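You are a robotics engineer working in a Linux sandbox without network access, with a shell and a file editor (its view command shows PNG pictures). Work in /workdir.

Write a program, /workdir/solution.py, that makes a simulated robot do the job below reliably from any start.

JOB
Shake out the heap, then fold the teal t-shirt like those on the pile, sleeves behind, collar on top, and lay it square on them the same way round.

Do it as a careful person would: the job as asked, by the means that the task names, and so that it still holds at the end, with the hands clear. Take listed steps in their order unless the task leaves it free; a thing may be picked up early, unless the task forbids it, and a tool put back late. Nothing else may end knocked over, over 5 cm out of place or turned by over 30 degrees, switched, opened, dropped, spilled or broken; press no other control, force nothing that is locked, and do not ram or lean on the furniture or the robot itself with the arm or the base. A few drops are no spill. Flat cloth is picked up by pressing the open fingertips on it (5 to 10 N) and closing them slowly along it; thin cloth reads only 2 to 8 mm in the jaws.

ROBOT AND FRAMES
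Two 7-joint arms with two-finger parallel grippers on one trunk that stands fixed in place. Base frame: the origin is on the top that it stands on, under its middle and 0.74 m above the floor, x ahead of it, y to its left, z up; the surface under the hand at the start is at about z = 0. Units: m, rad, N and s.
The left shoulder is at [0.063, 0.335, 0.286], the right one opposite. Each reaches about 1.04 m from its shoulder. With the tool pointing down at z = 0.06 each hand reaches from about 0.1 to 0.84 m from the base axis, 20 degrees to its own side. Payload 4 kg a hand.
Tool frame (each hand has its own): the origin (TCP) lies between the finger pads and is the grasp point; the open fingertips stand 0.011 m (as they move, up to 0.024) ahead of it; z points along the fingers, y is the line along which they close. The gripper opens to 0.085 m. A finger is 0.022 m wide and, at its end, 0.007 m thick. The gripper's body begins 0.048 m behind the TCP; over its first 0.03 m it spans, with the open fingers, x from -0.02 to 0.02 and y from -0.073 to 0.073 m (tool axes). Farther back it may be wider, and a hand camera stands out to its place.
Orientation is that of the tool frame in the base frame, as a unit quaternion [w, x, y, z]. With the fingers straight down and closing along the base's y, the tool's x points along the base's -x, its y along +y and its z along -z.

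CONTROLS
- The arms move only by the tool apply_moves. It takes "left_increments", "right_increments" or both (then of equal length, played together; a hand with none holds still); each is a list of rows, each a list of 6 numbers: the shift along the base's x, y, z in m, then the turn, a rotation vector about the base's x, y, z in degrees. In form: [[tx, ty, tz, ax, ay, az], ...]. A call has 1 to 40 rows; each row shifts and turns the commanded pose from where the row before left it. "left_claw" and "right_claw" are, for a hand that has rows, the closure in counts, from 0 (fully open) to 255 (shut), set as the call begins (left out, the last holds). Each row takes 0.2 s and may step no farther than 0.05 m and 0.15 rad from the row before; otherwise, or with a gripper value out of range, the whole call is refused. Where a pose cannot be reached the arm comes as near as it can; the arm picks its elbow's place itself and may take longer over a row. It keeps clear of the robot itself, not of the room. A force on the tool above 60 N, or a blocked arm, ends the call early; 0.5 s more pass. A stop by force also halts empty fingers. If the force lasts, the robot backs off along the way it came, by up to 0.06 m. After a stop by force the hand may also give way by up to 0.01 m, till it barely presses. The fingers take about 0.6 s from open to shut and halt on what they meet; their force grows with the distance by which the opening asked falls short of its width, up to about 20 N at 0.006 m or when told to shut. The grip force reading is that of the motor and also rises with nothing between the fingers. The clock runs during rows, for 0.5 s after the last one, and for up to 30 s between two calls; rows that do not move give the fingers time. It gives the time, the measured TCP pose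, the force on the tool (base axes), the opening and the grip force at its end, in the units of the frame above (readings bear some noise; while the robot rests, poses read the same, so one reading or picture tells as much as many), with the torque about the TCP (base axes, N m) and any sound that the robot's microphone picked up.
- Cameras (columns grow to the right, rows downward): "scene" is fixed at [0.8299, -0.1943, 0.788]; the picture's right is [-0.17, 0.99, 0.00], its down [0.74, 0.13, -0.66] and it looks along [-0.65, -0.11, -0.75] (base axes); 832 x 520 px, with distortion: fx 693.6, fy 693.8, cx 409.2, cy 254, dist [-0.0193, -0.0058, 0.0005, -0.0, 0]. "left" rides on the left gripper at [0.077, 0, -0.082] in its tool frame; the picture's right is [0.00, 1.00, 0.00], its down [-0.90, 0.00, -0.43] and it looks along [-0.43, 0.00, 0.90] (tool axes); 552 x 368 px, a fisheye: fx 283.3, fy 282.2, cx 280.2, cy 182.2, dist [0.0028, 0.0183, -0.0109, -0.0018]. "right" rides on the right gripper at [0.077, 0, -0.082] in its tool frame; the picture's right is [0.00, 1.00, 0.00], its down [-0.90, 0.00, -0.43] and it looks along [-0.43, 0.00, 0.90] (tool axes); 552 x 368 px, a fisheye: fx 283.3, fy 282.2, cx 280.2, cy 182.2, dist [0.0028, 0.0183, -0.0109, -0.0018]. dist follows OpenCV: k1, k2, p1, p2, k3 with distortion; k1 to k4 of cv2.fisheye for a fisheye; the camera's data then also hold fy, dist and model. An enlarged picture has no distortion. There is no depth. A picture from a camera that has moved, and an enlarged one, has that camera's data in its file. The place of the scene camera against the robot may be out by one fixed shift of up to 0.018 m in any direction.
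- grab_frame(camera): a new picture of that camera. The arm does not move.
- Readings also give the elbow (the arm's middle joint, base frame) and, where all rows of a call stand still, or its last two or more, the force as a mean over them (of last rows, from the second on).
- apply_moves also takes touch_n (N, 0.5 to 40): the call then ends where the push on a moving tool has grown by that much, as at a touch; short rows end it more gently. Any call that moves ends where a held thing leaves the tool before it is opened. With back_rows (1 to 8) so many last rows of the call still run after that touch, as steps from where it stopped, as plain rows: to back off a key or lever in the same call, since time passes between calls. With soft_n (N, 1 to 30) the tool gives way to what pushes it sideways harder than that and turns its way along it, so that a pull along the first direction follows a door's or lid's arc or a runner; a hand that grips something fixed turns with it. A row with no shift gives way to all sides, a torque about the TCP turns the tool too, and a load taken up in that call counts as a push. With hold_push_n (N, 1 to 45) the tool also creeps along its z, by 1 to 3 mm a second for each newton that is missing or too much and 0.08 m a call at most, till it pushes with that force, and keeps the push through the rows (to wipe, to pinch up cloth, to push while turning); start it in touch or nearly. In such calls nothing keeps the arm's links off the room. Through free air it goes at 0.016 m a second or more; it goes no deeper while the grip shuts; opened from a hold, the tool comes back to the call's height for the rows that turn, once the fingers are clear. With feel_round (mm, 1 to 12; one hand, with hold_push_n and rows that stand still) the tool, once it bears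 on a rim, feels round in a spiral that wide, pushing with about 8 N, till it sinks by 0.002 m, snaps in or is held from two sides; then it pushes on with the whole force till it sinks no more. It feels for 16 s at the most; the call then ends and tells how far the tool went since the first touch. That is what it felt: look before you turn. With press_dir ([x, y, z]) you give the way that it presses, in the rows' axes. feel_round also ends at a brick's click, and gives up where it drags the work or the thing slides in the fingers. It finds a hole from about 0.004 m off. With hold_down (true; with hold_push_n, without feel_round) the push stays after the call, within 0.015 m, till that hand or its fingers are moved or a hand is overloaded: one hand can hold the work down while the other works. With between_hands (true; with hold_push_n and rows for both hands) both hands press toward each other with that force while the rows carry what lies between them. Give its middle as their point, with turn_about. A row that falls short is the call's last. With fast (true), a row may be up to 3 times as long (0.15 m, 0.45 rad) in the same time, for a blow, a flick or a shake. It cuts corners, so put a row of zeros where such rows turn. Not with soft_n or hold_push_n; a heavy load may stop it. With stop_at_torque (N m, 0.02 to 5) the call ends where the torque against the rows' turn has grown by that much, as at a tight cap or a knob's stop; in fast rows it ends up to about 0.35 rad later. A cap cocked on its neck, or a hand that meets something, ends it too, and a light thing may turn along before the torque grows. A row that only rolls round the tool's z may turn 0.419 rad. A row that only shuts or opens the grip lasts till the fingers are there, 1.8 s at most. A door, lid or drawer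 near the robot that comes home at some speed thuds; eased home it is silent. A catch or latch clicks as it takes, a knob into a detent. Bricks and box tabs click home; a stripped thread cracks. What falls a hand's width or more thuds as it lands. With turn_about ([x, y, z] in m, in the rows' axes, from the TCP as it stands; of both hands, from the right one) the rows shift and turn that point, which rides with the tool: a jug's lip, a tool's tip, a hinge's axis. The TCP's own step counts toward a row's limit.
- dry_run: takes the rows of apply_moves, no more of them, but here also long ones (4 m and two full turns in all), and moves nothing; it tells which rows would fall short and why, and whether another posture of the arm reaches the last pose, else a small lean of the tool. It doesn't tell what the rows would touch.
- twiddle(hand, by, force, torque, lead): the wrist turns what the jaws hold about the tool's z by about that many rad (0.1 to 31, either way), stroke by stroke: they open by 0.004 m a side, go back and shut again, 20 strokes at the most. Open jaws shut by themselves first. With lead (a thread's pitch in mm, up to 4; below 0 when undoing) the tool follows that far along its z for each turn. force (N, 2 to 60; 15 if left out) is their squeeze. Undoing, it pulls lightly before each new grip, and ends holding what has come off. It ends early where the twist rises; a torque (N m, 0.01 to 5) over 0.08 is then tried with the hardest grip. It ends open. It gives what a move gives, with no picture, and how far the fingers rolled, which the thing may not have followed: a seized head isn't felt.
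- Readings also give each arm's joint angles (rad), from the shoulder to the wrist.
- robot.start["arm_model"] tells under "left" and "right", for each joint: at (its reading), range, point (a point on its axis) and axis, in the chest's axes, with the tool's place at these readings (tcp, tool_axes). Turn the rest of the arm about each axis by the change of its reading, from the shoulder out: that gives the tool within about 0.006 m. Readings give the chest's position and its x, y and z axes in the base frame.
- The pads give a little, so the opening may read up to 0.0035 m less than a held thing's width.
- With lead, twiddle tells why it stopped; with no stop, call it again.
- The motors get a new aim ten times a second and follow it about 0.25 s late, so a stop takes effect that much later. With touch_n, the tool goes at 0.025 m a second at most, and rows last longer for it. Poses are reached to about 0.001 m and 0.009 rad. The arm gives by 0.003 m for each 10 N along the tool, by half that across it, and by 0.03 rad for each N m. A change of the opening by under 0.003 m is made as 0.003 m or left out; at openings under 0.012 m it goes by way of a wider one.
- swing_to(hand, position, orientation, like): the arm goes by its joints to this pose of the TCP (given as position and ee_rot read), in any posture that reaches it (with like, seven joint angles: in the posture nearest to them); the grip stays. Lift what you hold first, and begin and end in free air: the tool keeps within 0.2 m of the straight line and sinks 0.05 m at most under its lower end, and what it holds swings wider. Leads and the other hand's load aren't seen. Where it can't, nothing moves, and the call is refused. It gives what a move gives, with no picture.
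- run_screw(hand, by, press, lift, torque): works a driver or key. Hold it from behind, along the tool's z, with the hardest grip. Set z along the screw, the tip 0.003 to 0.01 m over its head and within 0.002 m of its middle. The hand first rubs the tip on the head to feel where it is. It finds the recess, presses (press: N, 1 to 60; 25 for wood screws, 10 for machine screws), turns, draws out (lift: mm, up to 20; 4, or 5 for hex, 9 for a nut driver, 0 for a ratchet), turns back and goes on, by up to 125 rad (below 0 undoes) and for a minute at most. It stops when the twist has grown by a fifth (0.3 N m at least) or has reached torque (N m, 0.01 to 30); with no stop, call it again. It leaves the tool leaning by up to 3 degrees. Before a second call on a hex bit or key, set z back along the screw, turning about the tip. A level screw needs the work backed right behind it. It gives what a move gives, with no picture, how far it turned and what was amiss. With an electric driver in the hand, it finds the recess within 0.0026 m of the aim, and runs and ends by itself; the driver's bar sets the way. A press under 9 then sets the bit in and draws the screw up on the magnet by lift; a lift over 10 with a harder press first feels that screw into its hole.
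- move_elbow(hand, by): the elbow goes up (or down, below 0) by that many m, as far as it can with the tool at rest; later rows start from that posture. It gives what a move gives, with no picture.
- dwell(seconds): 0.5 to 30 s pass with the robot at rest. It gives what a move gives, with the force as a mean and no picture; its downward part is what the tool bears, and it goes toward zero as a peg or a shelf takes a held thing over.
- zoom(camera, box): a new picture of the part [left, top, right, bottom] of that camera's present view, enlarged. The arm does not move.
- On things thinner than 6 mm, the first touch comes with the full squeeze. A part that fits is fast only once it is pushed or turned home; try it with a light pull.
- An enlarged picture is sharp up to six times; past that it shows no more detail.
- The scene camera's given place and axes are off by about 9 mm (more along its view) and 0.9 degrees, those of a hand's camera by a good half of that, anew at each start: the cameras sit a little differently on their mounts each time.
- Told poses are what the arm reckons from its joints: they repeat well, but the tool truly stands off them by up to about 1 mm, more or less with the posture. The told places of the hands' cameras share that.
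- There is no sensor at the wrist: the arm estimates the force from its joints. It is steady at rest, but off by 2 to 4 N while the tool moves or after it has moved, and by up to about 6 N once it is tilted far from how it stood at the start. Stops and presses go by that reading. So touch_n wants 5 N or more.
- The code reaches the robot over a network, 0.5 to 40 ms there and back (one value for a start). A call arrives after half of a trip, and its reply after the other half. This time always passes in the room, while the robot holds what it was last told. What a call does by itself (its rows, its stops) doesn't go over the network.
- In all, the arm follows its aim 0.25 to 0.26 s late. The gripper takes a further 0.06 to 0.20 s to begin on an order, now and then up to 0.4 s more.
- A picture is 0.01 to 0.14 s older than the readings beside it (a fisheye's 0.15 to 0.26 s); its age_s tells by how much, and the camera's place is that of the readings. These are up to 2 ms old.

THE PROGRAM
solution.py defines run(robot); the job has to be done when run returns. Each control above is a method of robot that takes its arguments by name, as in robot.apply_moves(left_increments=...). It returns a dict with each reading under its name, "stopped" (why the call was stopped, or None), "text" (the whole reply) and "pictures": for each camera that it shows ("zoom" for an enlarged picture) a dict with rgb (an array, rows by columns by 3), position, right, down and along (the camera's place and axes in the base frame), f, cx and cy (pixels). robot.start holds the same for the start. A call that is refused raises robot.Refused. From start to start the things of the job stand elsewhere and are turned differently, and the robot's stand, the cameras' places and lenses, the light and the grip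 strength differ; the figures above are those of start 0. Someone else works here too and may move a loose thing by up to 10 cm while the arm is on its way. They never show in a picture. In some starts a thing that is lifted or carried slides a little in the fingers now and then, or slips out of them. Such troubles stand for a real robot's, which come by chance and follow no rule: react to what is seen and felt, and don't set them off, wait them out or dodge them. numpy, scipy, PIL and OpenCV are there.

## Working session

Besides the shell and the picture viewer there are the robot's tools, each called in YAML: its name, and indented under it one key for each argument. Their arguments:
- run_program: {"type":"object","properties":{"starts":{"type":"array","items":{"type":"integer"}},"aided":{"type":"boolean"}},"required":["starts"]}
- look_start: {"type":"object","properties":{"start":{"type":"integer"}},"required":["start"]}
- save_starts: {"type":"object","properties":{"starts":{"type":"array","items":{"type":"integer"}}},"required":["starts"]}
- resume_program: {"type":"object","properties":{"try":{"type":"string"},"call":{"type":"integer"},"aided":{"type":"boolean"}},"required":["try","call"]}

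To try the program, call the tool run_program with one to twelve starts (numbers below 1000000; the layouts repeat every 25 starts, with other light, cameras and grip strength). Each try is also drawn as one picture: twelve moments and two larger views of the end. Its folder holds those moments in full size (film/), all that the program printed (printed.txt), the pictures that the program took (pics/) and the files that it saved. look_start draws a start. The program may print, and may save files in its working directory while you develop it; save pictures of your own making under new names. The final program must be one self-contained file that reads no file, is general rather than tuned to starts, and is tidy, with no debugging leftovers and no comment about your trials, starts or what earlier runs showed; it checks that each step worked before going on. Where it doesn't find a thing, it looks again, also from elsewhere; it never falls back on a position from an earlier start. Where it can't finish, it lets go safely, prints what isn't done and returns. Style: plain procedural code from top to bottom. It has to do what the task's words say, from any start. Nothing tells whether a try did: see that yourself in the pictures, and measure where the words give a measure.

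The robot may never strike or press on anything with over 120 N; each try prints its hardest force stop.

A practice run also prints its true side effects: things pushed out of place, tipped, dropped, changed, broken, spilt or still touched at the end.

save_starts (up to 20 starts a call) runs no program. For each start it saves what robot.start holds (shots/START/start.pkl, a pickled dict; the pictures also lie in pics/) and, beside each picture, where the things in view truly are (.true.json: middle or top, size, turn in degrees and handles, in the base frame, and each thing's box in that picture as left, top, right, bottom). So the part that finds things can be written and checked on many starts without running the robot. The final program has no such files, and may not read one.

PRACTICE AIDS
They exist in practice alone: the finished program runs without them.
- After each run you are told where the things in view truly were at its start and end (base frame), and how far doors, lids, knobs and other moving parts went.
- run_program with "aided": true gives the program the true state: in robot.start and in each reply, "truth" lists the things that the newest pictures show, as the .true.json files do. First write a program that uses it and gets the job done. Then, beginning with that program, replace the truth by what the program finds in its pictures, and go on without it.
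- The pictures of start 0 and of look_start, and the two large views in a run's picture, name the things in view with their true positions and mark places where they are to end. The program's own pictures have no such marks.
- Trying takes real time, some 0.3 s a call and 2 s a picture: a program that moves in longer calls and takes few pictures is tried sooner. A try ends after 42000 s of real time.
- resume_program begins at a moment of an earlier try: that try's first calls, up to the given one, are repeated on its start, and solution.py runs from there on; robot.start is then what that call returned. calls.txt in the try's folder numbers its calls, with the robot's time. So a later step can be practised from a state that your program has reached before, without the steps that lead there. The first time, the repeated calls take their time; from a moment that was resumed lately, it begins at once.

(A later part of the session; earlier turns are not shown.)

View /workdir/pics/m.png

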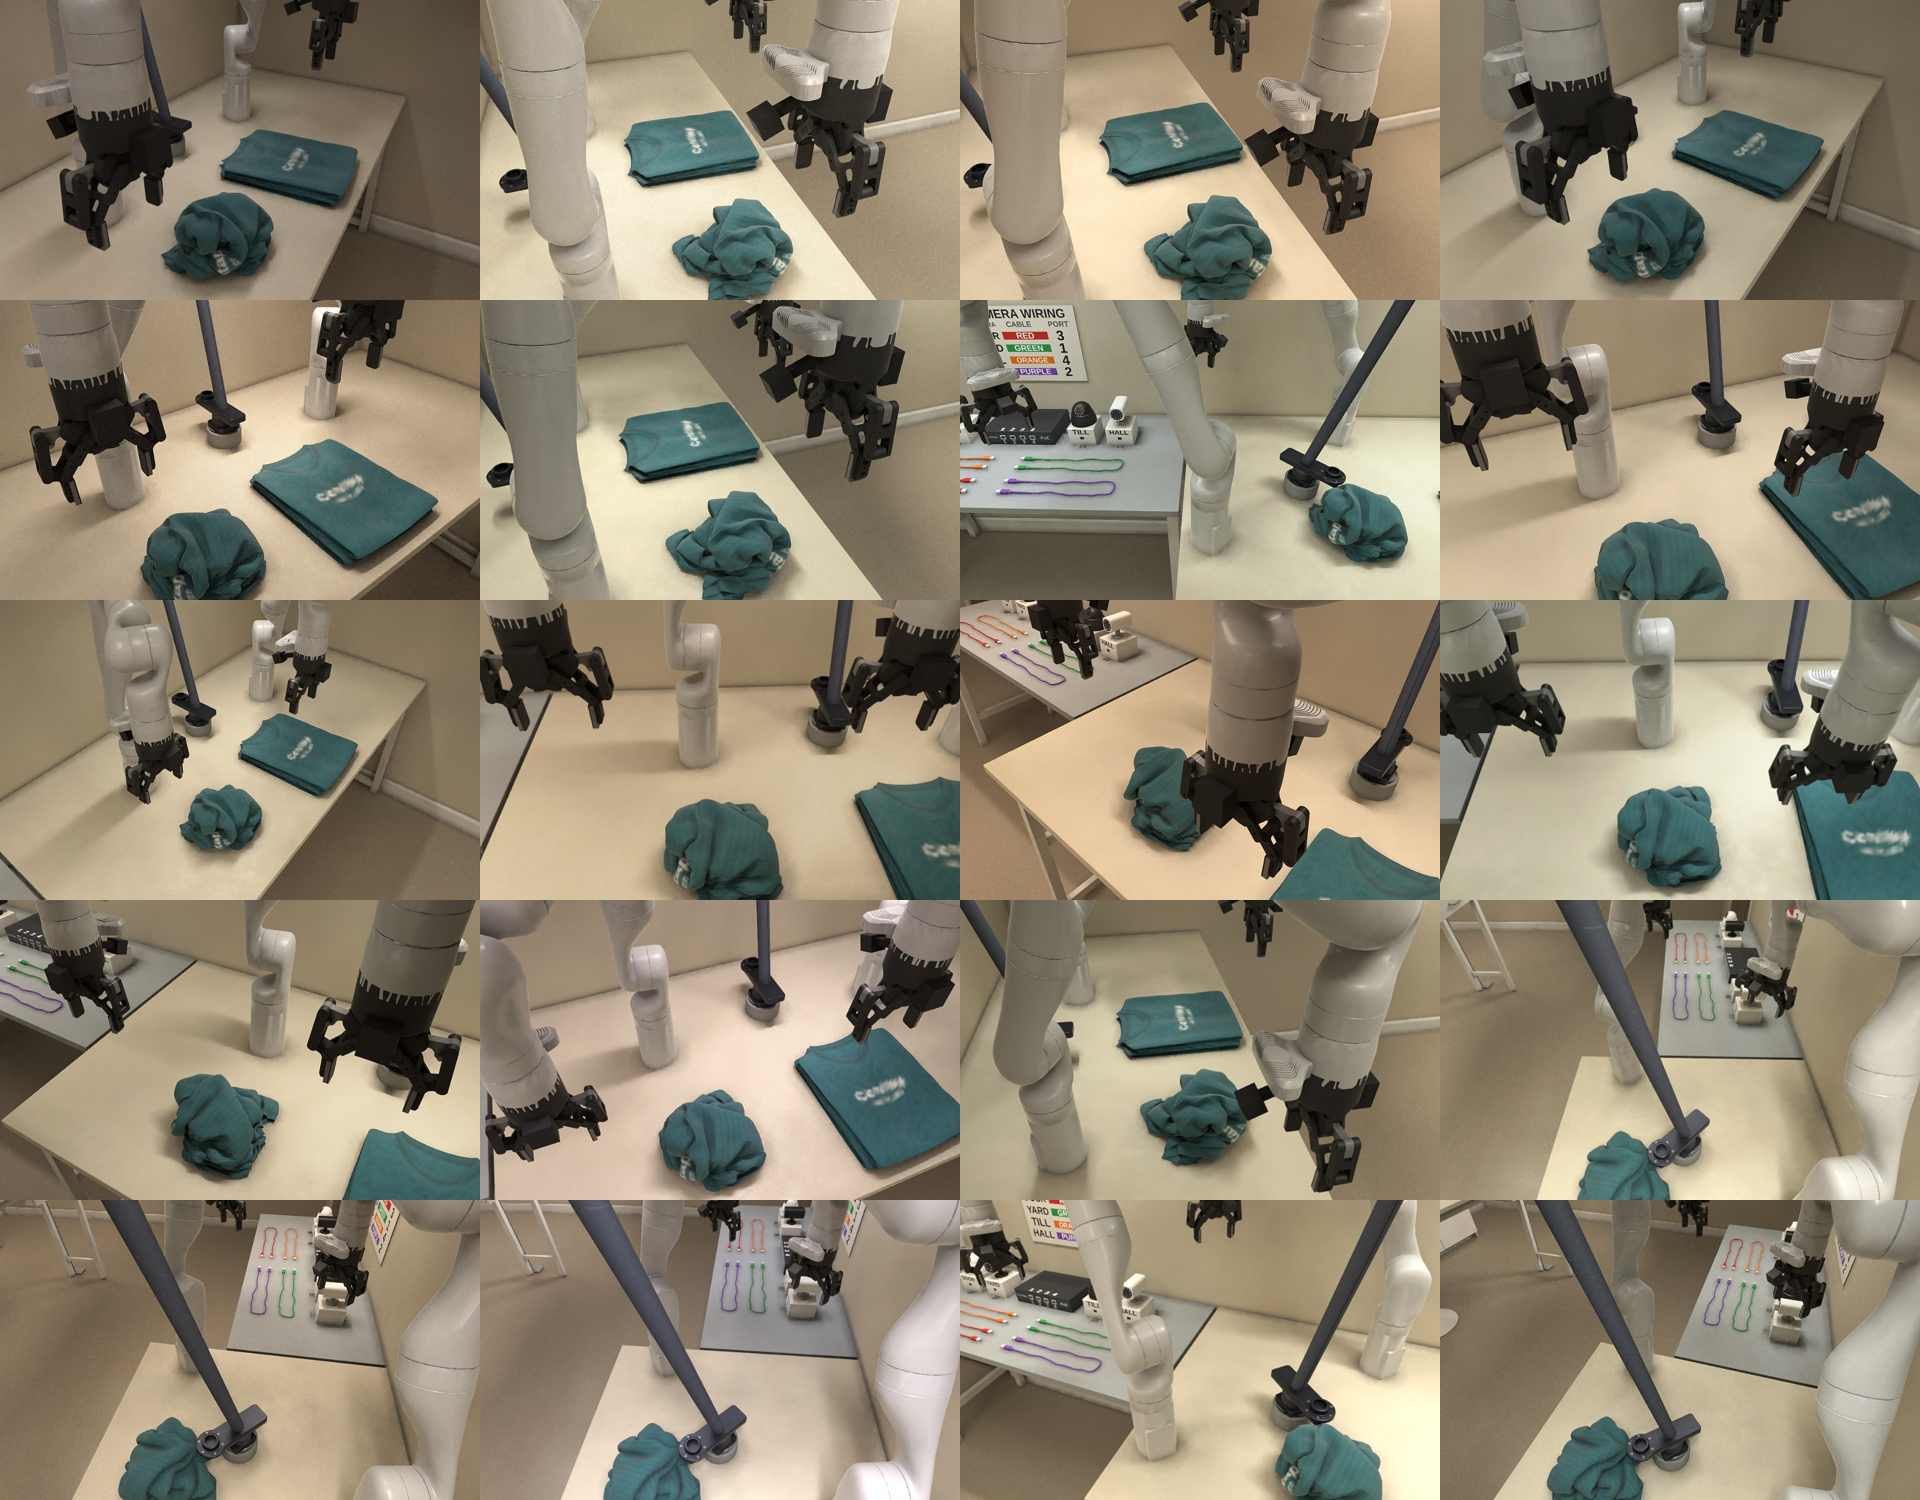

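```bash
mkdir -p /workdir/dev && cd /workdir && cat > dev/lib0.py <<'E'
import time, pickle, os
import numpy as np
import cv2
from scipy.spatial.transform import Rotation as Rot

HANDS = ("left", "right")
DOWN = np.array([[-1.0, 0, 0], [0, 1, 0], [0, 0, -1]])
S = {}

def rot(axis, deg):
    return Rot.from_rotvec(np.radians(deg) * np.array(axis, float) / np.linalg.norm(axis)).as_matrix()
def RZ(d): return rot([0,0,1], d)
def RY(d): return rot([0,1,0], d)
def RX(d): return rot([1,0,0], d)

def note(r):
    S["last"] = r
    return r
def pose(h):
    r = S["last"]
    q = r[h + "_ee_rot"]
    return np.array(r[h + "_position"]), Rot.from_quat([q[1], q[2], q[3], q[0]]).as_matrix()
def begin(robot):
    S["robot"] = robot; S["last"] = robot.start; S["n"] = 0; S["t0"] = time.time()
def show(tag=""):
    r = S["last"]
    print(f"[{time.time()-S['t0']:.0f}s t={r['t']:.1f}] {tag} stop={r['stopped']}")
    for h in HANDS:
        print("   ", h, r[h+"_position"], "F", r[h+"_ft_force"], "gap", r[h+"_finger_gap"], r[h+"_gripper_force"], "q", r[h+"_joint angles"])
def truth():
    for t in S["last"].get("truth", []) or []:
        if t["name"] == "teal t-shirt": print("    T", t)
def move(left=None, right=None, step=0.04, turn=0.12, **kw):
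    goals = {h: g for h, g in (("left", left), ("right", right)) if g is not None}
    d = {}; n = 1
    for h, (p, R) in goals.items():
        p0, R0 = pose(h)
        dp = np.zeros(3) if p is None else np.array(p, float) - p0
        dr = np.zeros(3) if R is None else Rot.from_matrix(R @ R0.T).as_rotvec()
        d[h] = (dp, dr)
        n = max(n, int(np.ceil(np.linalg.norm(dp) / step)), int(np.ceil(np.linalg.norm(dr) / turn)))
    done = 0
    while done < n:
        k = min(40, n - done)
        args = {h + "_increments": [list(map(float, np.r_[dp / n, np.degrees(dr) / n]))] * k for h, (dp, dr) in d.items()}
        r = note(S["robot"].apply_moves(**args, **kw))
        done += k
        if r["stopped"]: break
    return r
def claw(h, c, rows=1, **kw):
    return note(S["robot"].apply_moves(**{h + "_increments": [[0]*6]*rows, h + "_claw": c}, **kw))
def grab(cam, tag=""):
    r = S["robot"].grab_frame(camera=cam)
    p = r["pictures"][cam]
    S["n"] += 1
    pickle.dump((p, r.get("truth")), open(f"p{S['n']:03d}_{cam}_{tag}.pkl", "wb"))
    return p
E
cat > dev/e1.py <<'E'
def run(robot):
    begin(robot)
    print(os.getcwd(), [a for a in dir(robot) if not a.startswith('_')])
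    show("start"); truth()
    r = move(left=([0.35, 0.33, 0.6], RY(20) @ DOWN), right=([0.35, -0.33, 0.6], RY(20) @ DOWN))
    show("up"); print(r["text"]); print(r.keys(), r["pictures"].keys())
    grab("left"); grab("right"); grab("scene"); show("pics")
    move(left=([0.42, 0.12, 0.35], RY(20) @ DOWN), right=([0.40, -0.30, 0.3], RY(20) @ DOWN))
    grab("left"); grab("right"); show("close")
    move(left=([0.40, 0.45, 0.4], RZ(-90) @ RY(-60) @ DOWN), right=([0.36, -0.30, 0.2], DOWN))
    move(right=([0.36, -0.30, 0.07], DOWN), step=0.02); show("in")
    claw("right", 255); show("shut")
    move(right=([0.36, -0.30, 0.4], DOWN)); show("lift"); truth()
    grab("left"); grab("scene")
    move(right=([0.42, -0.30, 0.9], RY(-80) @ DOWN)); show("lift"); truth()
    grab("left"); grab("scene"); truth()
E
cat dev/lib0.py dev/e1.py > solution.py
```

```text
(no output)
```

run_program:
  starts: [0]
  aided: true

```text
start 0: the program ran to its end; ended at 20 s after 16 calls; force stops 0; side effects: staff tee is still touched; picture: runs/004_start0/film.png
truly, at the start (base frame, m): teal t-shirt middle [0.36, -0.294, 0.041], its own corners (two of the hem, then the upper outer ends) [[0.347, -0.199, 0.009], [0.382, -0.302, 0.001], [0.253, -0.208, 0.008], [0.424, -0.218, 0.001]], the middle of its top edge [0.325, -0.4, 0.004], 12% lying open; folded teal t-shirt middle [0.367, 0.128, 0.029], turned 93.0 degrees; folded teal t-shirt middle [0.352, 0.12, 0.009], turned 90.0 degrees
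truly, at the end (base frame, m): teal t-shirt middle [0.485, -0.303, 0.791], its own corners (two of the hem, then the upper outer ends) [[0.494, -0.254, 0.669], [0.515, -0.315, 0.778], [0.472, -0.28, 0.633], [0.541, -0.253, 0.608]], the middle of its top edge [0.518, -0.392, 0.675], 9% lying open; folded teal t-shirt middle [0.367, 0.128, 0.029], turned 93.0 degrees
4893] F [-1.1, -1.3, 0.7] gap 0.0851 0.0 q [0.003, 0.182, 0.344, 1.093, 0.005, 2.049, -2.801]
[6s t=4.2] close stop=None
    left [0.4206, 0.1205, 0.3496] F [1.8, 0.2, 1.1] gap 0.0851 0.0 q [0.293, 0.504, -0.234, 1.127, -0.056, 1.829, 2.618]
    right [0.4, -0.2999, 0.2996] F [-2.2, -0.5, 2.2] gap 0.0851 0.1 q [0.353, 0.36, 0.414, 1.522, -0.122, 1.635, -3.061]
[25s t=10.5] in stop=None
    left [0.404, 0.3711, 0.389] F [0.0, -2.2, -1.2] gap 0.0851 0.0 q [-0.89, 1.51, -2.786, 1.58, 0.927, 2.049, 3.061]
    right [0.3597, -0.3006, 0.0699] F [-0.8, -0.5, 1.9] gap 0.0851 0.5 q [0.496, 0.463, 0.517, 2.314, -0.49, 0.469, -2.723]
[77s t=13.5] shut stop=None
    left [0.404, 0.3711, 0.389] F [0.0, -2.2, -1.1] gap 0.0851 0.1 q [-0.89, 1.51, -2.786, 1.578, 0.927, 2.049, 3.061]
    right [0.36, -0.3006, 0.0708] F [-2.7, -0.6, 2.4] gap 0.0099 19.5 q [0.497, 0.461, 0.52, 2.313, -0.489, 0.473, -2.724]
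[116s t=16.5] lift stop=None
    left [0.404, 0.3711, 0.3891] F [0.0, -2.2, -1.2] gap 0.0851 0.0 q [-0.89, 1.51, -2.786, 1.578, 0.927, 2.049, 3.061]
    right [0.3598, -0.2988, 0.3996] F [-1.2, 0.0, 0.4] gap 0.0096 18.6 q [1.632, 0.318, 2.009, 1.62, -0.291, 1.662, -2.77]
    T {'name': 'teal t-shirt', 'centre': [0.377, -0.3, 0.243], 'corners': [[0.511, -0.302, 0.09], [0.357, -0.18, 0.155], [0.278, -0.283, 0.276], [0.416, -0.409, 0.111]], 'top_z': 0.421, 'own_corners': [[0.328, -0.247, 0.125], [0.39, -0.3, 0.217], [0.324, -0.297, 0.085], [0.408, -0.228, 0.041]], 'lies_open': 0.09, 'neck': [0.427, -0.391, 0.111]}
[155s t=19.8] lift stop=None
    left [0.404, 0.3711, 0.3891] F [0.1, -2.2, -1.3] gap 0.0851 0.0 q [-0.89, 1.51, -2.786, 1.578, 0.927, 2.049, 3.061]
    right [0.4194, -0.3007, 0.9005] F [1.6, -1.1, -0.2] gap 0.0091 17.8 q [2.0, 0.363, 2.985, 0.86, -1.002, 1.421, -2.752]
    T {'name': 'teal t-shirt', 'centre': [0.485, -0.303, 0.791], 'corners': [[0.619, -0.346, 0.673], [0.495, -0.182, 0.708], [0.393, -0.318, 0.848], [0.508, -0.411, 0.674]], 'top_z': 0.937, 'own_corners': [[0.494, -0.255, 0.669], [0.516, -0.315, 0.778], [0.473, -0.281, 0.633], [0.542, -0.252, 0.608]], 'lies_open': 0.09, 'neck': [0.518, -0.392, 0.675]}
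    T {'name': 'teal t-shirt', 'centre': [0.485, -0.303, 0.791], 'corners': [[0.619, -0.346, 0.673], [0.495, -0.182, 0.708], [0.393, -0.318, 0.848], [0.508, -0.411, 0.674]], 'top_z': 0.937, 'own_corners': [[0.494, -0.255, 0.669], [0.516, -0.315, 0.778], [0.473, -0.281, 0.633], [0.542, -0.252, 0.608]], 'lies_open': 0.09, 'neck': [0.518, -0.392, 0.675]}
```

View /workdir/runs/004_start0/film.png

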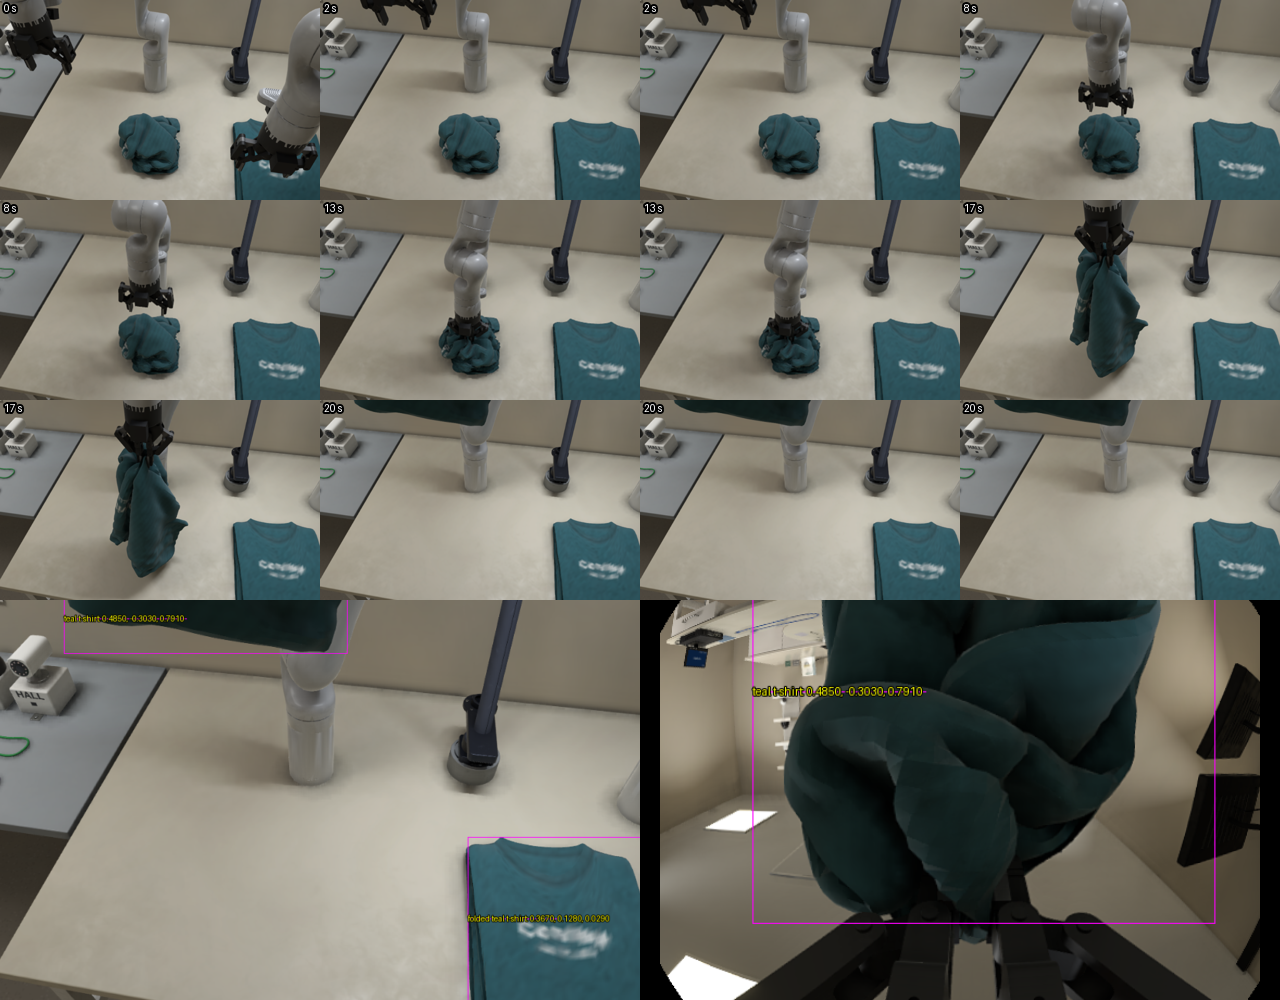

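```bash
cd /workdir/runs/004_start0; ls -R . | head -80; head -50 printed.txt | cut -c1-400; cat calls.txt | cut -c1-200
```

```text
.:
calls.txt
film
film.png
p001_left_.pkl
p002_right_.pkl
p003_scene_.pkl
p004_left_.pkl
p005_right_.pkl
p006_left_.pkl
p007_scene_.pkl
p008_left_.pkl
p009_scene_.pkl
pics
printed.txt
solution.py

./film:
00_0s.png
01_2s.png
02_2s.png
03_8s.png
04_8s.png
05_13s.png
06_13s.png
07_17s.png
08_17s.png
09_20s.png
10_20s.png
11_20s.png

./pics:
000_left.json
000_left.png
000_right.json
000_right.png
000_scene.json
000_scene.png
002_left.json
002_left.png
003_right.json
003_right.png
004_scene.json
004_scene.png
006_left.json
006_left.png
007_right.json
007_right.png
014_left.json
014_left.png
015_scene.json
015_scene.png
017_left.json
017_left.png
018_scene.json
018_scene.png
/workdir/runs/004_start0 ['Refused', 'start']
[0s t=0.0] start stop=None
    left [0.5429, -0.0203, 0.2946] F [0.0, 0.0, 0.0] gap 0.0851 0.0 q [0.569, 0.744, -0.15, 0.81, 0.103, 1.595, 2.464]
    right [0.3925, -0.5329, 0.3643] F [0.0, 0.0, 0.0] gap 0.0851 0.0 q [-0.11, 0.19, 0.557, 1.485, -0.103, 1.496, -2.477]
    T {'name': 'teal t-shirt', 'centre': [0.36, -0.294, 0.041], 'corners': [[0.445, -0.359, 0.058], [0.424, -0.193, 0.008], [0.231, -0.219, 0.009], [0.289, -0.397, 0.009]], 'top_z': 0.131, 'own_corners': [[0.347, -0.199, 0.009], [0.382, -0.302, 0.001], [0.253, -0.208, 0.008], [0.424, -0.218, 0.001]], 'lies_open': 0.12, 'neck': [0.325, -0.4, 0.004]}
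[2s t=2.4] up stop=None
    left [0.434, 0.1755, 0.4649] F [0.3, -4.6, 0.5] gap 0.0851 0.0 q [0.234, 0.396, -0.201, 0.876, -0.003, 2.047, 2.716]
    right [0.3687, -0.4238, 0.4893] F [-1.1, -1.3, 0.7] gap 0.0851 0.0 q [0.003, 0.182, 0.344, 1.093, 0.005, 2.049, -2.801]
t: 2.4
left_position: [0.434, 0.1755, 0.4649]
left_ee_rot: [-0.094, 0.001, 0.996, -0.001]
left_ft_force: [0.3, -4.6, 0.5]
left_wrist_torque: [0.68, 0.16, -0.08]
left_finger_gap: 0.0851
left_gripper_force: 0.0
left_joint angles: [0.234, 0.396, -0.201, 0.876, -0.003, 2.047, 2.716]
left_elbow: [0.2179, 0.2981, 0.674]
left hand out of reach, approached as far as the arm can: row 8 (row 8: joint 6 at its end (1 is at the shoulder); short by 0.028 m and 0.017 rad)
right_position: [0.3687, -0.4238, 0.4893]
right_ee_rot: [-0.091, 0.002, 0.996, -0.003]
right_ft_force: [-1.1, -1.3, 0.7]
right_wrist_torque: [0.07, -0.52, -0.03]
right_finger_gap: 0.0851
right_gripper_force: 0.0
right_joint angles: [0.003, 0.182, 0.344, 1.093, 0.005, 2.049, -2.801]
right_elbow: [0.1381, -0.335, 0.6989]
right hand out of reach, approached as far as the arm can: row 8 (row 8: joint 6 at its end (1 is at the shoulder); short by 0.025 m and 0.035 rad)
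left joints allow a turn about the tool's z of: [0.349, -5.76]
right joints allow a turn about the tool's z of: [0.349, -5.934]
chest position: [0.0, 0.0, 0.2857]
chest axes: [[1.0, 0.0, 0.0], [0.0, 1.0, 0.0], [0.0, 0.0, 1.0]]
dict_keys(['stopped', 'text', 't', 'left_position', 'left_ee_rot', 'left_ft_force', 'left_wrist_torque', 'left_finger_gap', 'left_gripper_force', 'left_joint angles', 'left_elbow', 'left hand out of reach, approached as far as the arm can', 'right_position', 'right_ee_rot', 'right_ft_force', 'right_wrist_torque', 'right_finger_gap', 'right_gripper_force', 'right_joint angles', 'right_elbow', 'righ
[4s t=2.4] pics stop=None
    left [0.434, 0.1755, 0.4649] F [0.3, -4.6, 0.5] gap 0.0851 0.0 q [0.234, 0.396, -0.201, 0.876, -0.003, 2.047, 2.716]
    right [0.3687, -0.4238, 0.4893] F [-1.1, -1.3, 0.7] gap 0.0851 0.0 q [0.003, 0.182, 0.344, 1.093, 0.005, 2.049, -2.801]
[6s t=4.2] close stop=None
    left [0.4206, 0.1205, 0.3496] F [1.8, 0.2, 1.1] gap 0.0851 0.0 q [0.293, 0.504, -0.234, 1.127, -0.056, 1.829, 2.618]
    right [0.4, -0.2999, 0.2996] F [-2.2, -0.5, 2.2] gap 0.0851 0.1 q [0.353, 0.36, 0.414, 1.522, -0.122, 1.635, -3.061]
[25s t=10.5] in stop=None
    left [0.404, 0.3711, 0.389] F [0.0, -2.2, -1.2] gap 0.0851 0.0 q [-0.89, 1.51, -2.786, 1.58, 0.927, 2.049, 3.061]
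    right [0.3597, -0.3006, 0.0699] F [-0.8, -0.5, 1.9] gap 0.0851 0.5 q [0.496, 0.463, 0.517, 2.314, -0.49, 0.469, -2.723]
[77s t=13.5] shut stop=None
    left [0.404, 0.3711, 0.389] F [0.0, -2.2, -1.1] gap 0.0851 0.1 q [-0.89, 1.51, -2.786, 1.578, 0.927, 2.049, 3.061]
    right [0.36, -0.3006, 0.0708] F [-2.7, -0.6, 2.4] gap 0.0099 19.5 q [0.497, 0.461, 0.52, 2.313, -0.489, 0.473, -2.724]
[116s t=16.5] lift stop=None
    left [0.404, 0.3711, 0.3891] F [0.0, -2.2, -1.2] gap 0.0851 0.0 q [-0.89, 1.51, -2.786, 1.578, 0.927, 2.049, 3.061]
    right [0.3598, -0.2988, 0.3996] F [-1.2, 0.0, 0.4] gap 0.0096 18.6 q [1.632, 0.318, 2.009, 1.62, -0.291, 1.662, -2.77]
    T {'name': 'teal t-shirt', 'centre': [0.377, -0.3, 0.243], 'corners': [[0.511, -0.302, 0.09], [0.357, -0.18, 0.155], [0.278, -0.283, 0.276], [0.416, -0.409, 0.111]], 'top_z': 0.421, 'own_corners': [[0.328, -0.247, 0.125], [0.39, -0.3, 0.217], [0.324, -0.297, 0.085], [0.408, -0.228, 0.041]], 'lies_open': 0.09, 'neck': [0.427, -0.391, 0.111]}
[155s t=19.8] lift stop=None
    left [0.404, 0.3711, 0.3891] F [0.1, -2.2, -1.3] gap 0.0851 0.0 q [-0.89, 1.51, -2.786, 1.578, 0.927, 2.049, 3.061]
1 2.4 s apply_moves
2 2.4 s grab_frame
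3 2.4 s grab_frame
4 2.4 s grab_frame
5 4.2 s apply_moves
6 4.2 s grab_frame
7 4.3 s grab_frame
8 8.4 s apply_moves
9 10.5 s apply_moves
10 13.5 s apply_moves
11 16.5 s apply_moves
12 16.5 s grab_frame
13 16.5 s grab_frame
14 19.8 s apply_moves
15 19.8 s grab_frame
16 19.8 s grab_frame
```

View /workdir/pics/m.png

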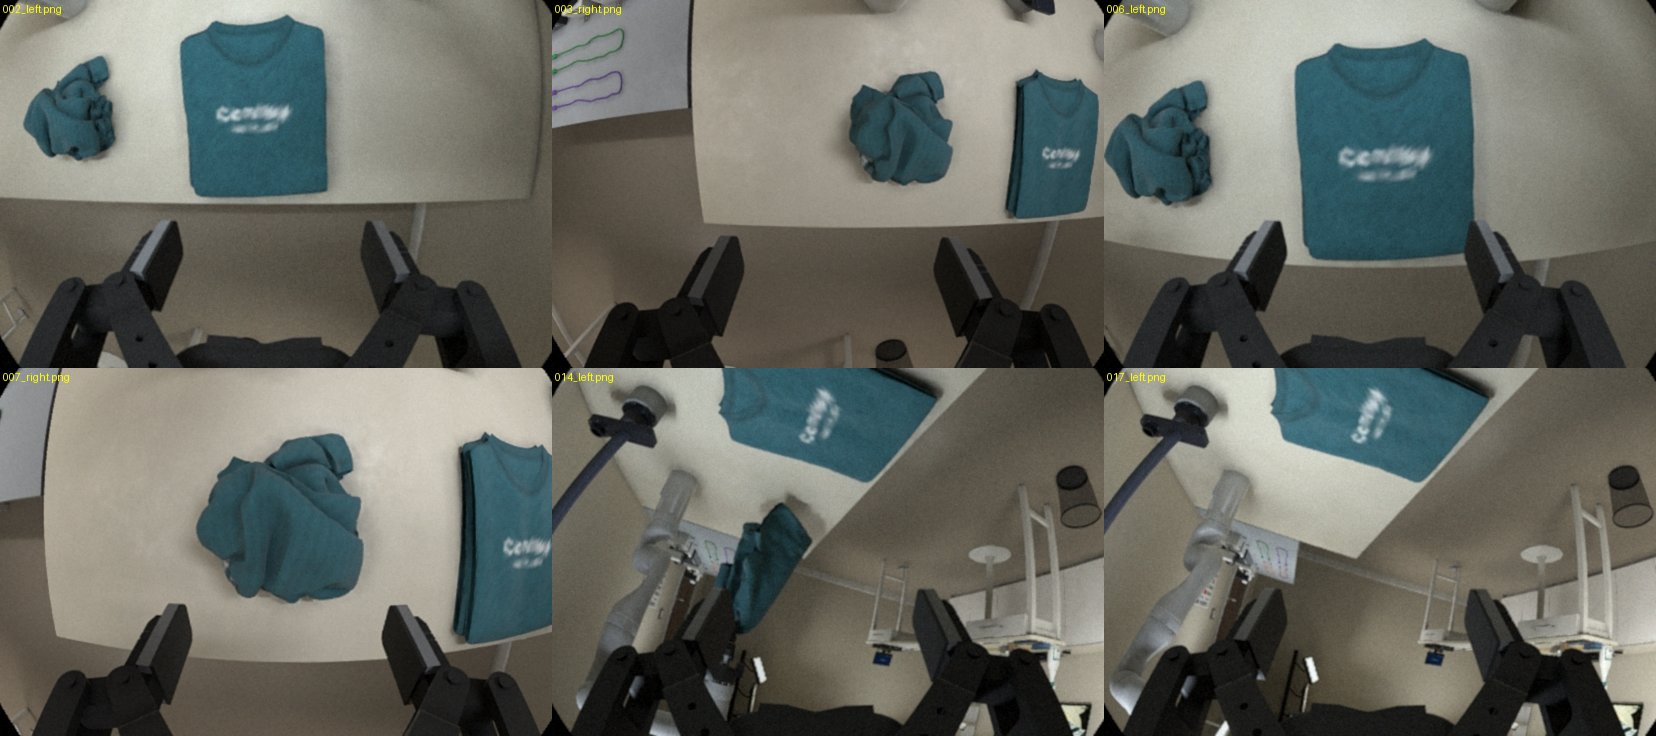

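```bash
cd /workdir && cat > dev/geo.py <<'E'
import numpy as np, cv2, json, pickle
from PIL import Image
def load(path):
    if path.endswith('.pkl'):
        return pickle.load(open(path,'rb'))[0]
    p=json.load(open(path.replace('.png','.json')))
    p={k:(np.array(v) if isinstance(v,list) else v) for k,v in p.items()}
    p['rgb']=np.array(Image.open(path).convert('RGB'))
    return p
def project(p, P):
    d=np.asarray(P,float)-p['position']
    x,y,z=d@p['right'],d@p['down'],d@p['along']
    k=p.get('dist'); fy=p.get('fy',p['f'])
    if p.get('model')=='fisheye':
        r=np.hypot(x,y)+1e-12; t=np.arctan2(r,z)
        td=t*(1+k[0]*t**2+k[1]*t**4+k[2]*t**6+k[3]*t**8)
        u,v=td*x/r,td*y/r; ok=t<1.15
    else:
        ok=z>0.01; z=np.where(ok,z,1); u,v=x/z,y/z
        r2=u*u+v*v; ok&=r2<2
        if k is not None:
            s=1+k[0]*r2+k[1]*r2**2+k[4]*r2**3
            u,v=u*s+2*k[2]*u*v+k[3]*(r2+2*u*u),v*s+k[2]*(r2+2*v*v)+2*k[3]*u*v
    return np.stack([p['cx']+p['f']*u,p['cy']+fy*v],-1),ok
def ortho(p,x0,x1,y0,y1,z=0,res=0.002):
    X,Y=np.meshgrid(np.arange(x0,x1,res),np.arange(y0,y1,res),indexing='ij')
    uv,ok=project(p,np.stack([X,Y,np.full_like(X,z)],-1))
    uv[~ok]=-10
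    im=cv2.remap(p['rgb'],uv[...,0].astype('f4'),uv[...,1].astype('f4'),cv2.INTER_LINEAR)
    return im
def grid(im,x0,x1,y0,y1,res=0.002):
    im=im.copy()
    for x in np.arange(np.ceil(x0*10)/10,x1,0.1):
        i=int(round((x-x0)/res)); 
        if i<im.shape[0]: im[i,::3]=(255,0,0); cv2.putText(im,f'{x:.1f}',(0,i),0,0.4,(255,255,0))
    for y in np.arange(np.ceil(y0*10)/10,y1,0.1):
        j=int(round((y-y0)/res)); 
        if j<im.shape[1]: im[::3,j]=(255,0,0); cv2.putText(im,f'{y:.1f}',(j,10),0,0.4,(255,255,0))
    return im
E
cd dev; python3 - <<'E'
from geo import *
b=(-0.4,0.7,-0.9,1.1)
ims=[grid(ortho(load(f),*b,res=0.0025),*b,res=0.0025) for f in ['../runs/004_start0/pics/002_left.png','../runs/004_start0/pics/003_right.png','../shots/20/pics/000_scene.png','../runs/004_start0/pics/017_left.png']]
Image.fromarray(np.vstack([np.hstack(ims[:2]),np.hstack(ims[2:])])).save('../pics/m.png')
E
```

```text
(no output)
```

View /workdir/pics/m.png

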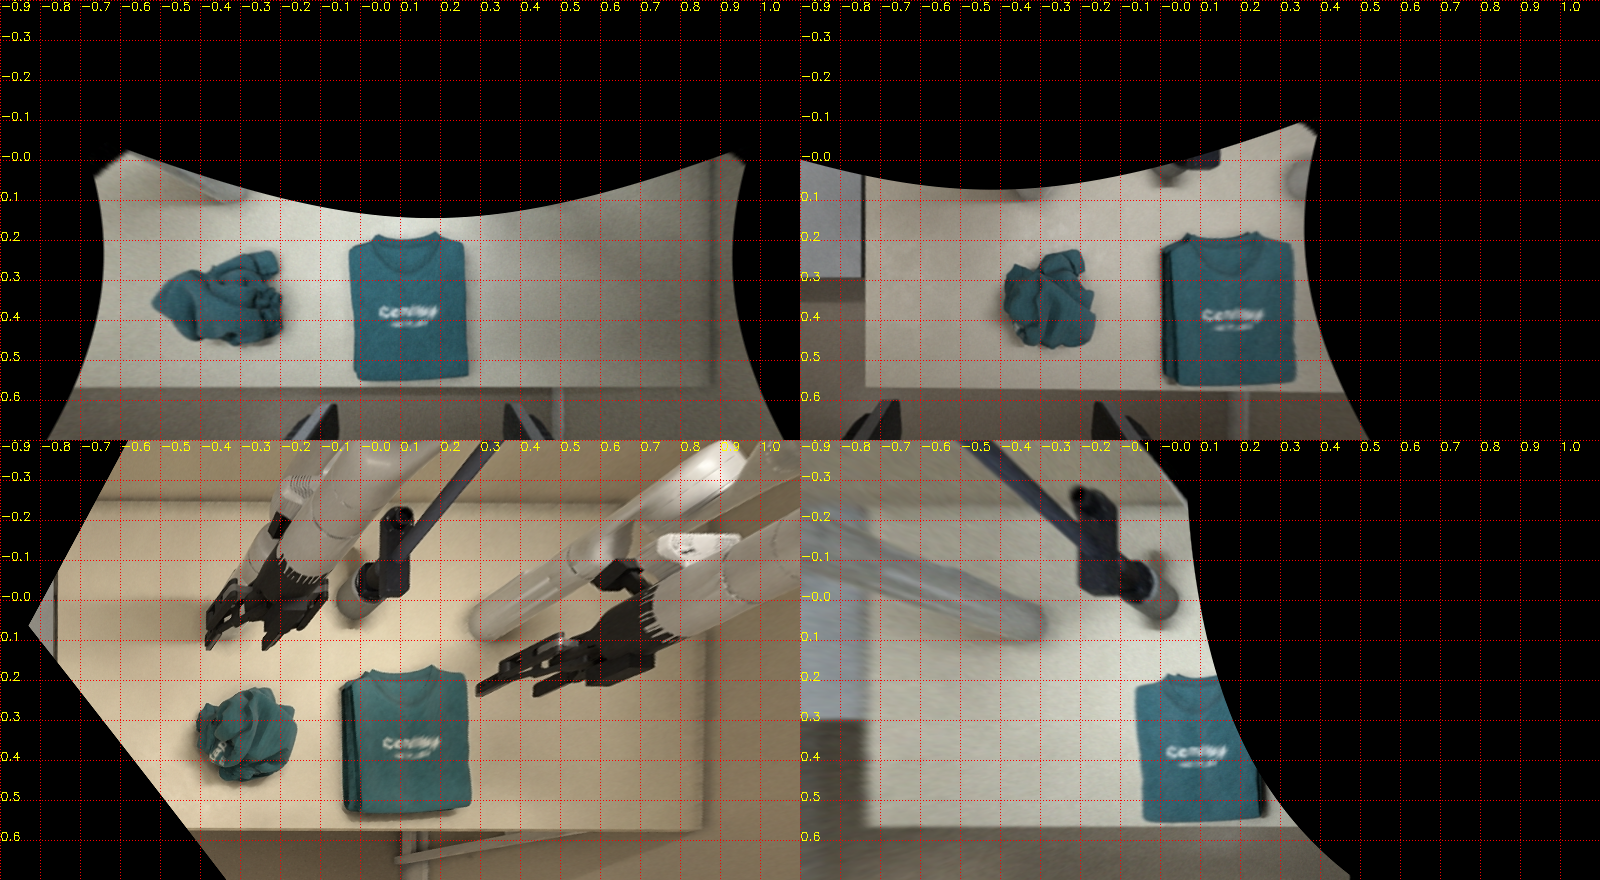

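```bash
cd /workdir && cat > dev/kin0.py <<'E'

def rodrigues(a, t):
    K = np.array([[0, -a[2], a[1]], [a[2], 0, -a[0]], [-a[1], a[0], 0]])
    return np.eye(3) + np.sin(t) * K + (1 - np.cos(t)) * K @ K

def set_arms(start):
    S["arm"] = {}
    c = np.array(start["chest position"]); A = np.array(start["chest axes"])
    for h in HANDS:
        m = start["arm_model"][h]
        ax = np.array(m["axis"]) @ A
        S["arm"][h] = dict(at=np.array(m["at"]), range=np.array(m["range"]), point=np.array(m["point"]) @ A + c,
                           axis=ax / np.linalg.norm(ax, axis=1)[:, None], tcp=np.array(m["tcp"]) @ A + c,
                           R=(np.array(m["tool_axes"]) @ A).T)

def fk(h, q):
    m = S["arm"][h]
    R = np.eye(3); t = np.zeros(3); pts = np.zeros((7, 3)); axs = np.zeros((7, 3))
    for i in range(7):
        pts[i] = R @ m["point"][i] + t; axs[i] = R @ m["axis"][i]
        Q = cv2.Rodrigues(axs[i] * (q[i] - m["at"][i]))[0]
        R = Q @ R; t = Q @ (t - pts[i]) + pts[i]
    return R @ m["tcp"] + t, R @ m["R"], pts, axs

def ik(h, p, R, q0=None, iters=60):
    m = S["arm"][h]; lo, hi = m["range"].T
    mid = (lo + hi) / 2; half = (hi - lo) / 2
    if q0 is None:
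        w = np.array(p) - 0.31 * R[:, 2] - m["point"][0]
        q0 = np.array([np.arctan2(w[1], w[0]) * m["axis"][0][2], 0.4, 0, 1.4, 0, 0.8, 0])
    q = np.array(q0, float)
    for it in range(iters):
        p1, R1, pts, axs = fk(h, q)
        e = np.r_[p - p1, 0.3 * cv2.Rodrigues(R @ R1.T)[0].ravel()]
        J = np.vstack([np.cross(axs, p1 - pts).T, 0.3 * axs.T])
        Ji = J.T @ np.linalg.inv(J @ J.T + 1e-3 * np.eye(6))
        g = -0.3 * ((q - mid) / half) ** 5; g[2] -= 0.1 * q[2]
        dq = Ji @ e + (g - Ji @ (J @ g)) * (it < iters - 10)
        q = np.clip(q + dq * min(1, 0.4 / (np.abs(dq).max() + 1e-9)), lo + 0.02, hi - 0.02)
    return q, np.linalg.norm(e)

def aim(z, x):
    z = np.array(z, float); z /= np.linalg.norm(z)
    x = np.array(x, float); x = x - z * (x @ z); x /= np.linalg.norm(x)
    return np.stack([x, np.cross(z, x), z], 1)

def tool(az, tilt, roll=0):
    """fingers lean by tilt from straight down toward the bearing az; camera on the far/top side at roll 0"""
    return RZ(az) @ RY(-tilt) @ np.diag([1.0, -1, -1]) @ RZ(roll)

def swing(h, p, R, like=None):
    if like is None:
        like, e = ik(h, np.array(p, float), R)
        if e > 0.003: print("ik err", h, p, e, like)
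    q = Rot.from_matrix(R).as_quat()
    return note(S["robot"].swing_to(hand=h, position=list(map(float, p)), orientation=[float(q[3]), *map(float, q[:3])], like=list(map(float, like))))
E
cat dev/lib0.py dev/kin0.py > dev/l0.py; cd dev; python3 - <<'E'
from l0 import *
np.set_printoptions(precision=2,suppress=True)
s=pickle.load(open('../shots/0/start.pkl','rb')); set_arms(s)
print(fk('right',[2.0, 0.363, 2.985, 0.86, -1.002, 1.421, -2.752])[0], fk('left',[-0.89, 1.51, -2.786, 1.58, 0.927, 2.049, 3.061])[0])
t=time.time()
for z in [0,0.3,0.5,0.6,0.7,0.8,0.9,1.0,1.1]:
  for tilt in [0,30,60,90,110]:
    q,e=ik('right',np.array([0.38,-0.33,z]),tool(0,tilt))
    q2,e2=ik('left',np.array([0.38,-0.25,z]),tool(-60,tilt))
    print(z,tilt,q if e<0.003 else None,q2 if e2<0.003 else None)
print(time.time()-t)
E
```

```text
[ 0.42 -0.3   0.9 ] [0.4  0.37 0.39]
0 0 [-0.01  0.66 -0.01  2.28  0.03  0.2  -0.02] [ 1.06  1.15  0.    0.9  -0.    1.08 -0.02]
0 30 None [ 1.08  0.94  0.02  1.64  0.    0.04 -0.03]
0 60 None [ 1.07  1.12 -0.    1.97 -0.03 -1.    0.  ]
0 90 None [ 1.16  1.52  0.1   1.84 -0.11 -1.78 -0.12]
0 110 None [ 1.46  1.84  0.46  1.53 -0.66 -1.87 -0.53]
0.3 0 [-0.01  0.05 -0.    1.83  0.    1.26  0.  ] None
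0.3 30 [-0.03 -0.3  -0.02  2.26 -0.02  0.66  0.03] [ 1.07  0.51 -0.01  1.34  0.02  0.77 -0.04]
0.3 60 None [ 1.1   0.41  0.03  1.93 -0.06 -0.24  0.04]
0.3 90 None [ 1.07  0.71 -0.01  2.18 -0.03 -1.32  0.02]
0.3 110 None [ 1.13  1.01  0.07  2.08 -0.07 -1.87 -0.06]
0.5 0 [-0.    0.06 -0.    1.18  0.    1.91  0.  ] None
0.5 30 [-0.01 -0.33 -0.    1.63 -0.01  1.32  0.01] [ 1.07  0.55  0.    0.62  0.01  1.45 -0.02]
0.5 60 [-0.01 -0.67  0.    2.12 -0.02  0.65  0.03] [ 1.07  0.2  -0.01  1.51  0.07  0.39 -0.08]
0.5 90 None [ 1.07  0.25 -0.01  1.98 -0.06 -0.66  0.05]
0.5 110 None [ 1.07  0.49 -0.01  2.07 -0.03 -1.34  0.02]
0.6 0 None None
0.6 30 [-0.01 -0.23  0.    1.22 -0.    1.63  0.01] None
0.6 60 [-0.01 -0.6   0.    1.77 -0.02  0.92  0.02] [ 1.07  0.2  -0.01  1.18  0.04  0.71 -0.05]
0.6 90 [ 0.   -0.8   0.01  2.3  -0.01  0.07  0.01] [ 1.08  0.13 -0.    1.77 -0.1  -0.33  0.1 ]
0.6 110 None [ 1.07  0.3  -0.01  1.94 -0.04 -1.01  0.03]
0.7 0 None None
0.7 30 None None
0.7 60 [-0.01 -0.48  0.    1.38 -0.01  1.2   0.01] [ 1.07  0.31 -0.    0.69  0.03  1.09 -0.03]
0.7 90 [-0.   -0.75  0.    1.98 -0.02  0.34  0.02] [ 1.33  0.09  0.28  1.5  -0.03 -0.01  0.01]
0.7 110 [ 0.01 -0.74  0.01  2.32  0.   -0.35  0.  ] [ 1.07  0.18 -0.01  1.73 -0.05 -0.69  0.05]
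0.8 0 None None
0.8 30 None None
0.8 60 [-0.   -0.28  0.01  0.85 -0.01  1.53  0.01] None
0.8 90 [-0.01 -0.64  0.    1.61 -0.02  0.59  0.02] [ 1.07  0.13 -0.01  1.13  0.11  0.32 -0.11]
0.8 110 [ 0.01 -0.71  0.01  1.99 -0.01 -0.07  0.02] [ 1.07  0.14 -0.01  1.46 -0.08 -0.38  0.09]
0.9 0 None None
0.9 30 None None
0.9 60 None None
0.9 90 [-0.01 -0.48  0.    1.18 -0.02  0.87  0.01] [ 1.08  0.29  0.    0.55  0.05  0.74 -0.04]
0.9 110 [ 0.   -0.61  0.    1.63 -0.02  0.19  0.02] [ 1.2   0.17  0.16  1.1  -0.08 -0.05  0.06]
1.0 0 None None
1.0 30 None None
1.0 60 None None
1.0 90 [-0.   -0.19  0.01  0.48 -0.01  1.28  0.01] None
1.0 110 [-0.01 -0.45  0.    1.2  -0.02  0.47  0.02] [ 1.08  0.34  0.    0.5   0.07  0.39 -0.06]
1.1 0 None None
1.1 30 None None
1.1 60 None None
1.1 90 None None
1.1 110 [-0.   -0.19  0.01  0.54 -0.02  0.87  0.01] None
0.8132879734039307
```

```bash
cd /workdir && cat > dev/e2.py <<'E'
def run(robot):
    begin(robot); set_arms(robot.start)
    st = int(os.getcwd().split("start")[-1]); print("wall", time.time() % 10000)
    g, roll = {0: ([0.255, -0.22, 0.012], 90), 1: ([0.35, -0.33, 0.105], 0), 4: ([0.33, -0.39, 0.012], 90)}[st]
    swing("left", [0.42, 0.2, 0.6], tool(-60, 80)); show("swing l")
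    swing("right", [g[0] + 0.03, g[1], 0.25], tool(0, 0, roll)); show("swing r")
    grab("right")
    move(right=([g[0], g[1], g[2] + 0.02], None)); show("down")
    move(right=(g, None), step=0.01); show("down")
    claw("right", 255); show("shut")
    move(right=([0.38, -0.3, 0.5], tool(0, 30, 0)), step=0.05, turn=0.15); show("lift"); truth()
    move(right=([0.40, -0.3, 1.0], tool(0, 95, 0)), step=0.05, turn=0.15); show("lift"); truth()
    grab("left"); grab("scene")
    note(robot.apply_moves(right_increments=[[0,0,-0.12,0,0,0],[0,0,0.12,0,0,0]]*3+[[0]*6]*4, fast=True)); show("shake"); truth()
    grab("left"); grab("scene"); grab("right")
    print("wall", time.time() % 10000)
E
cat dev/l0.py dev/e2.py > solution.py
```

```text
(no output)
```

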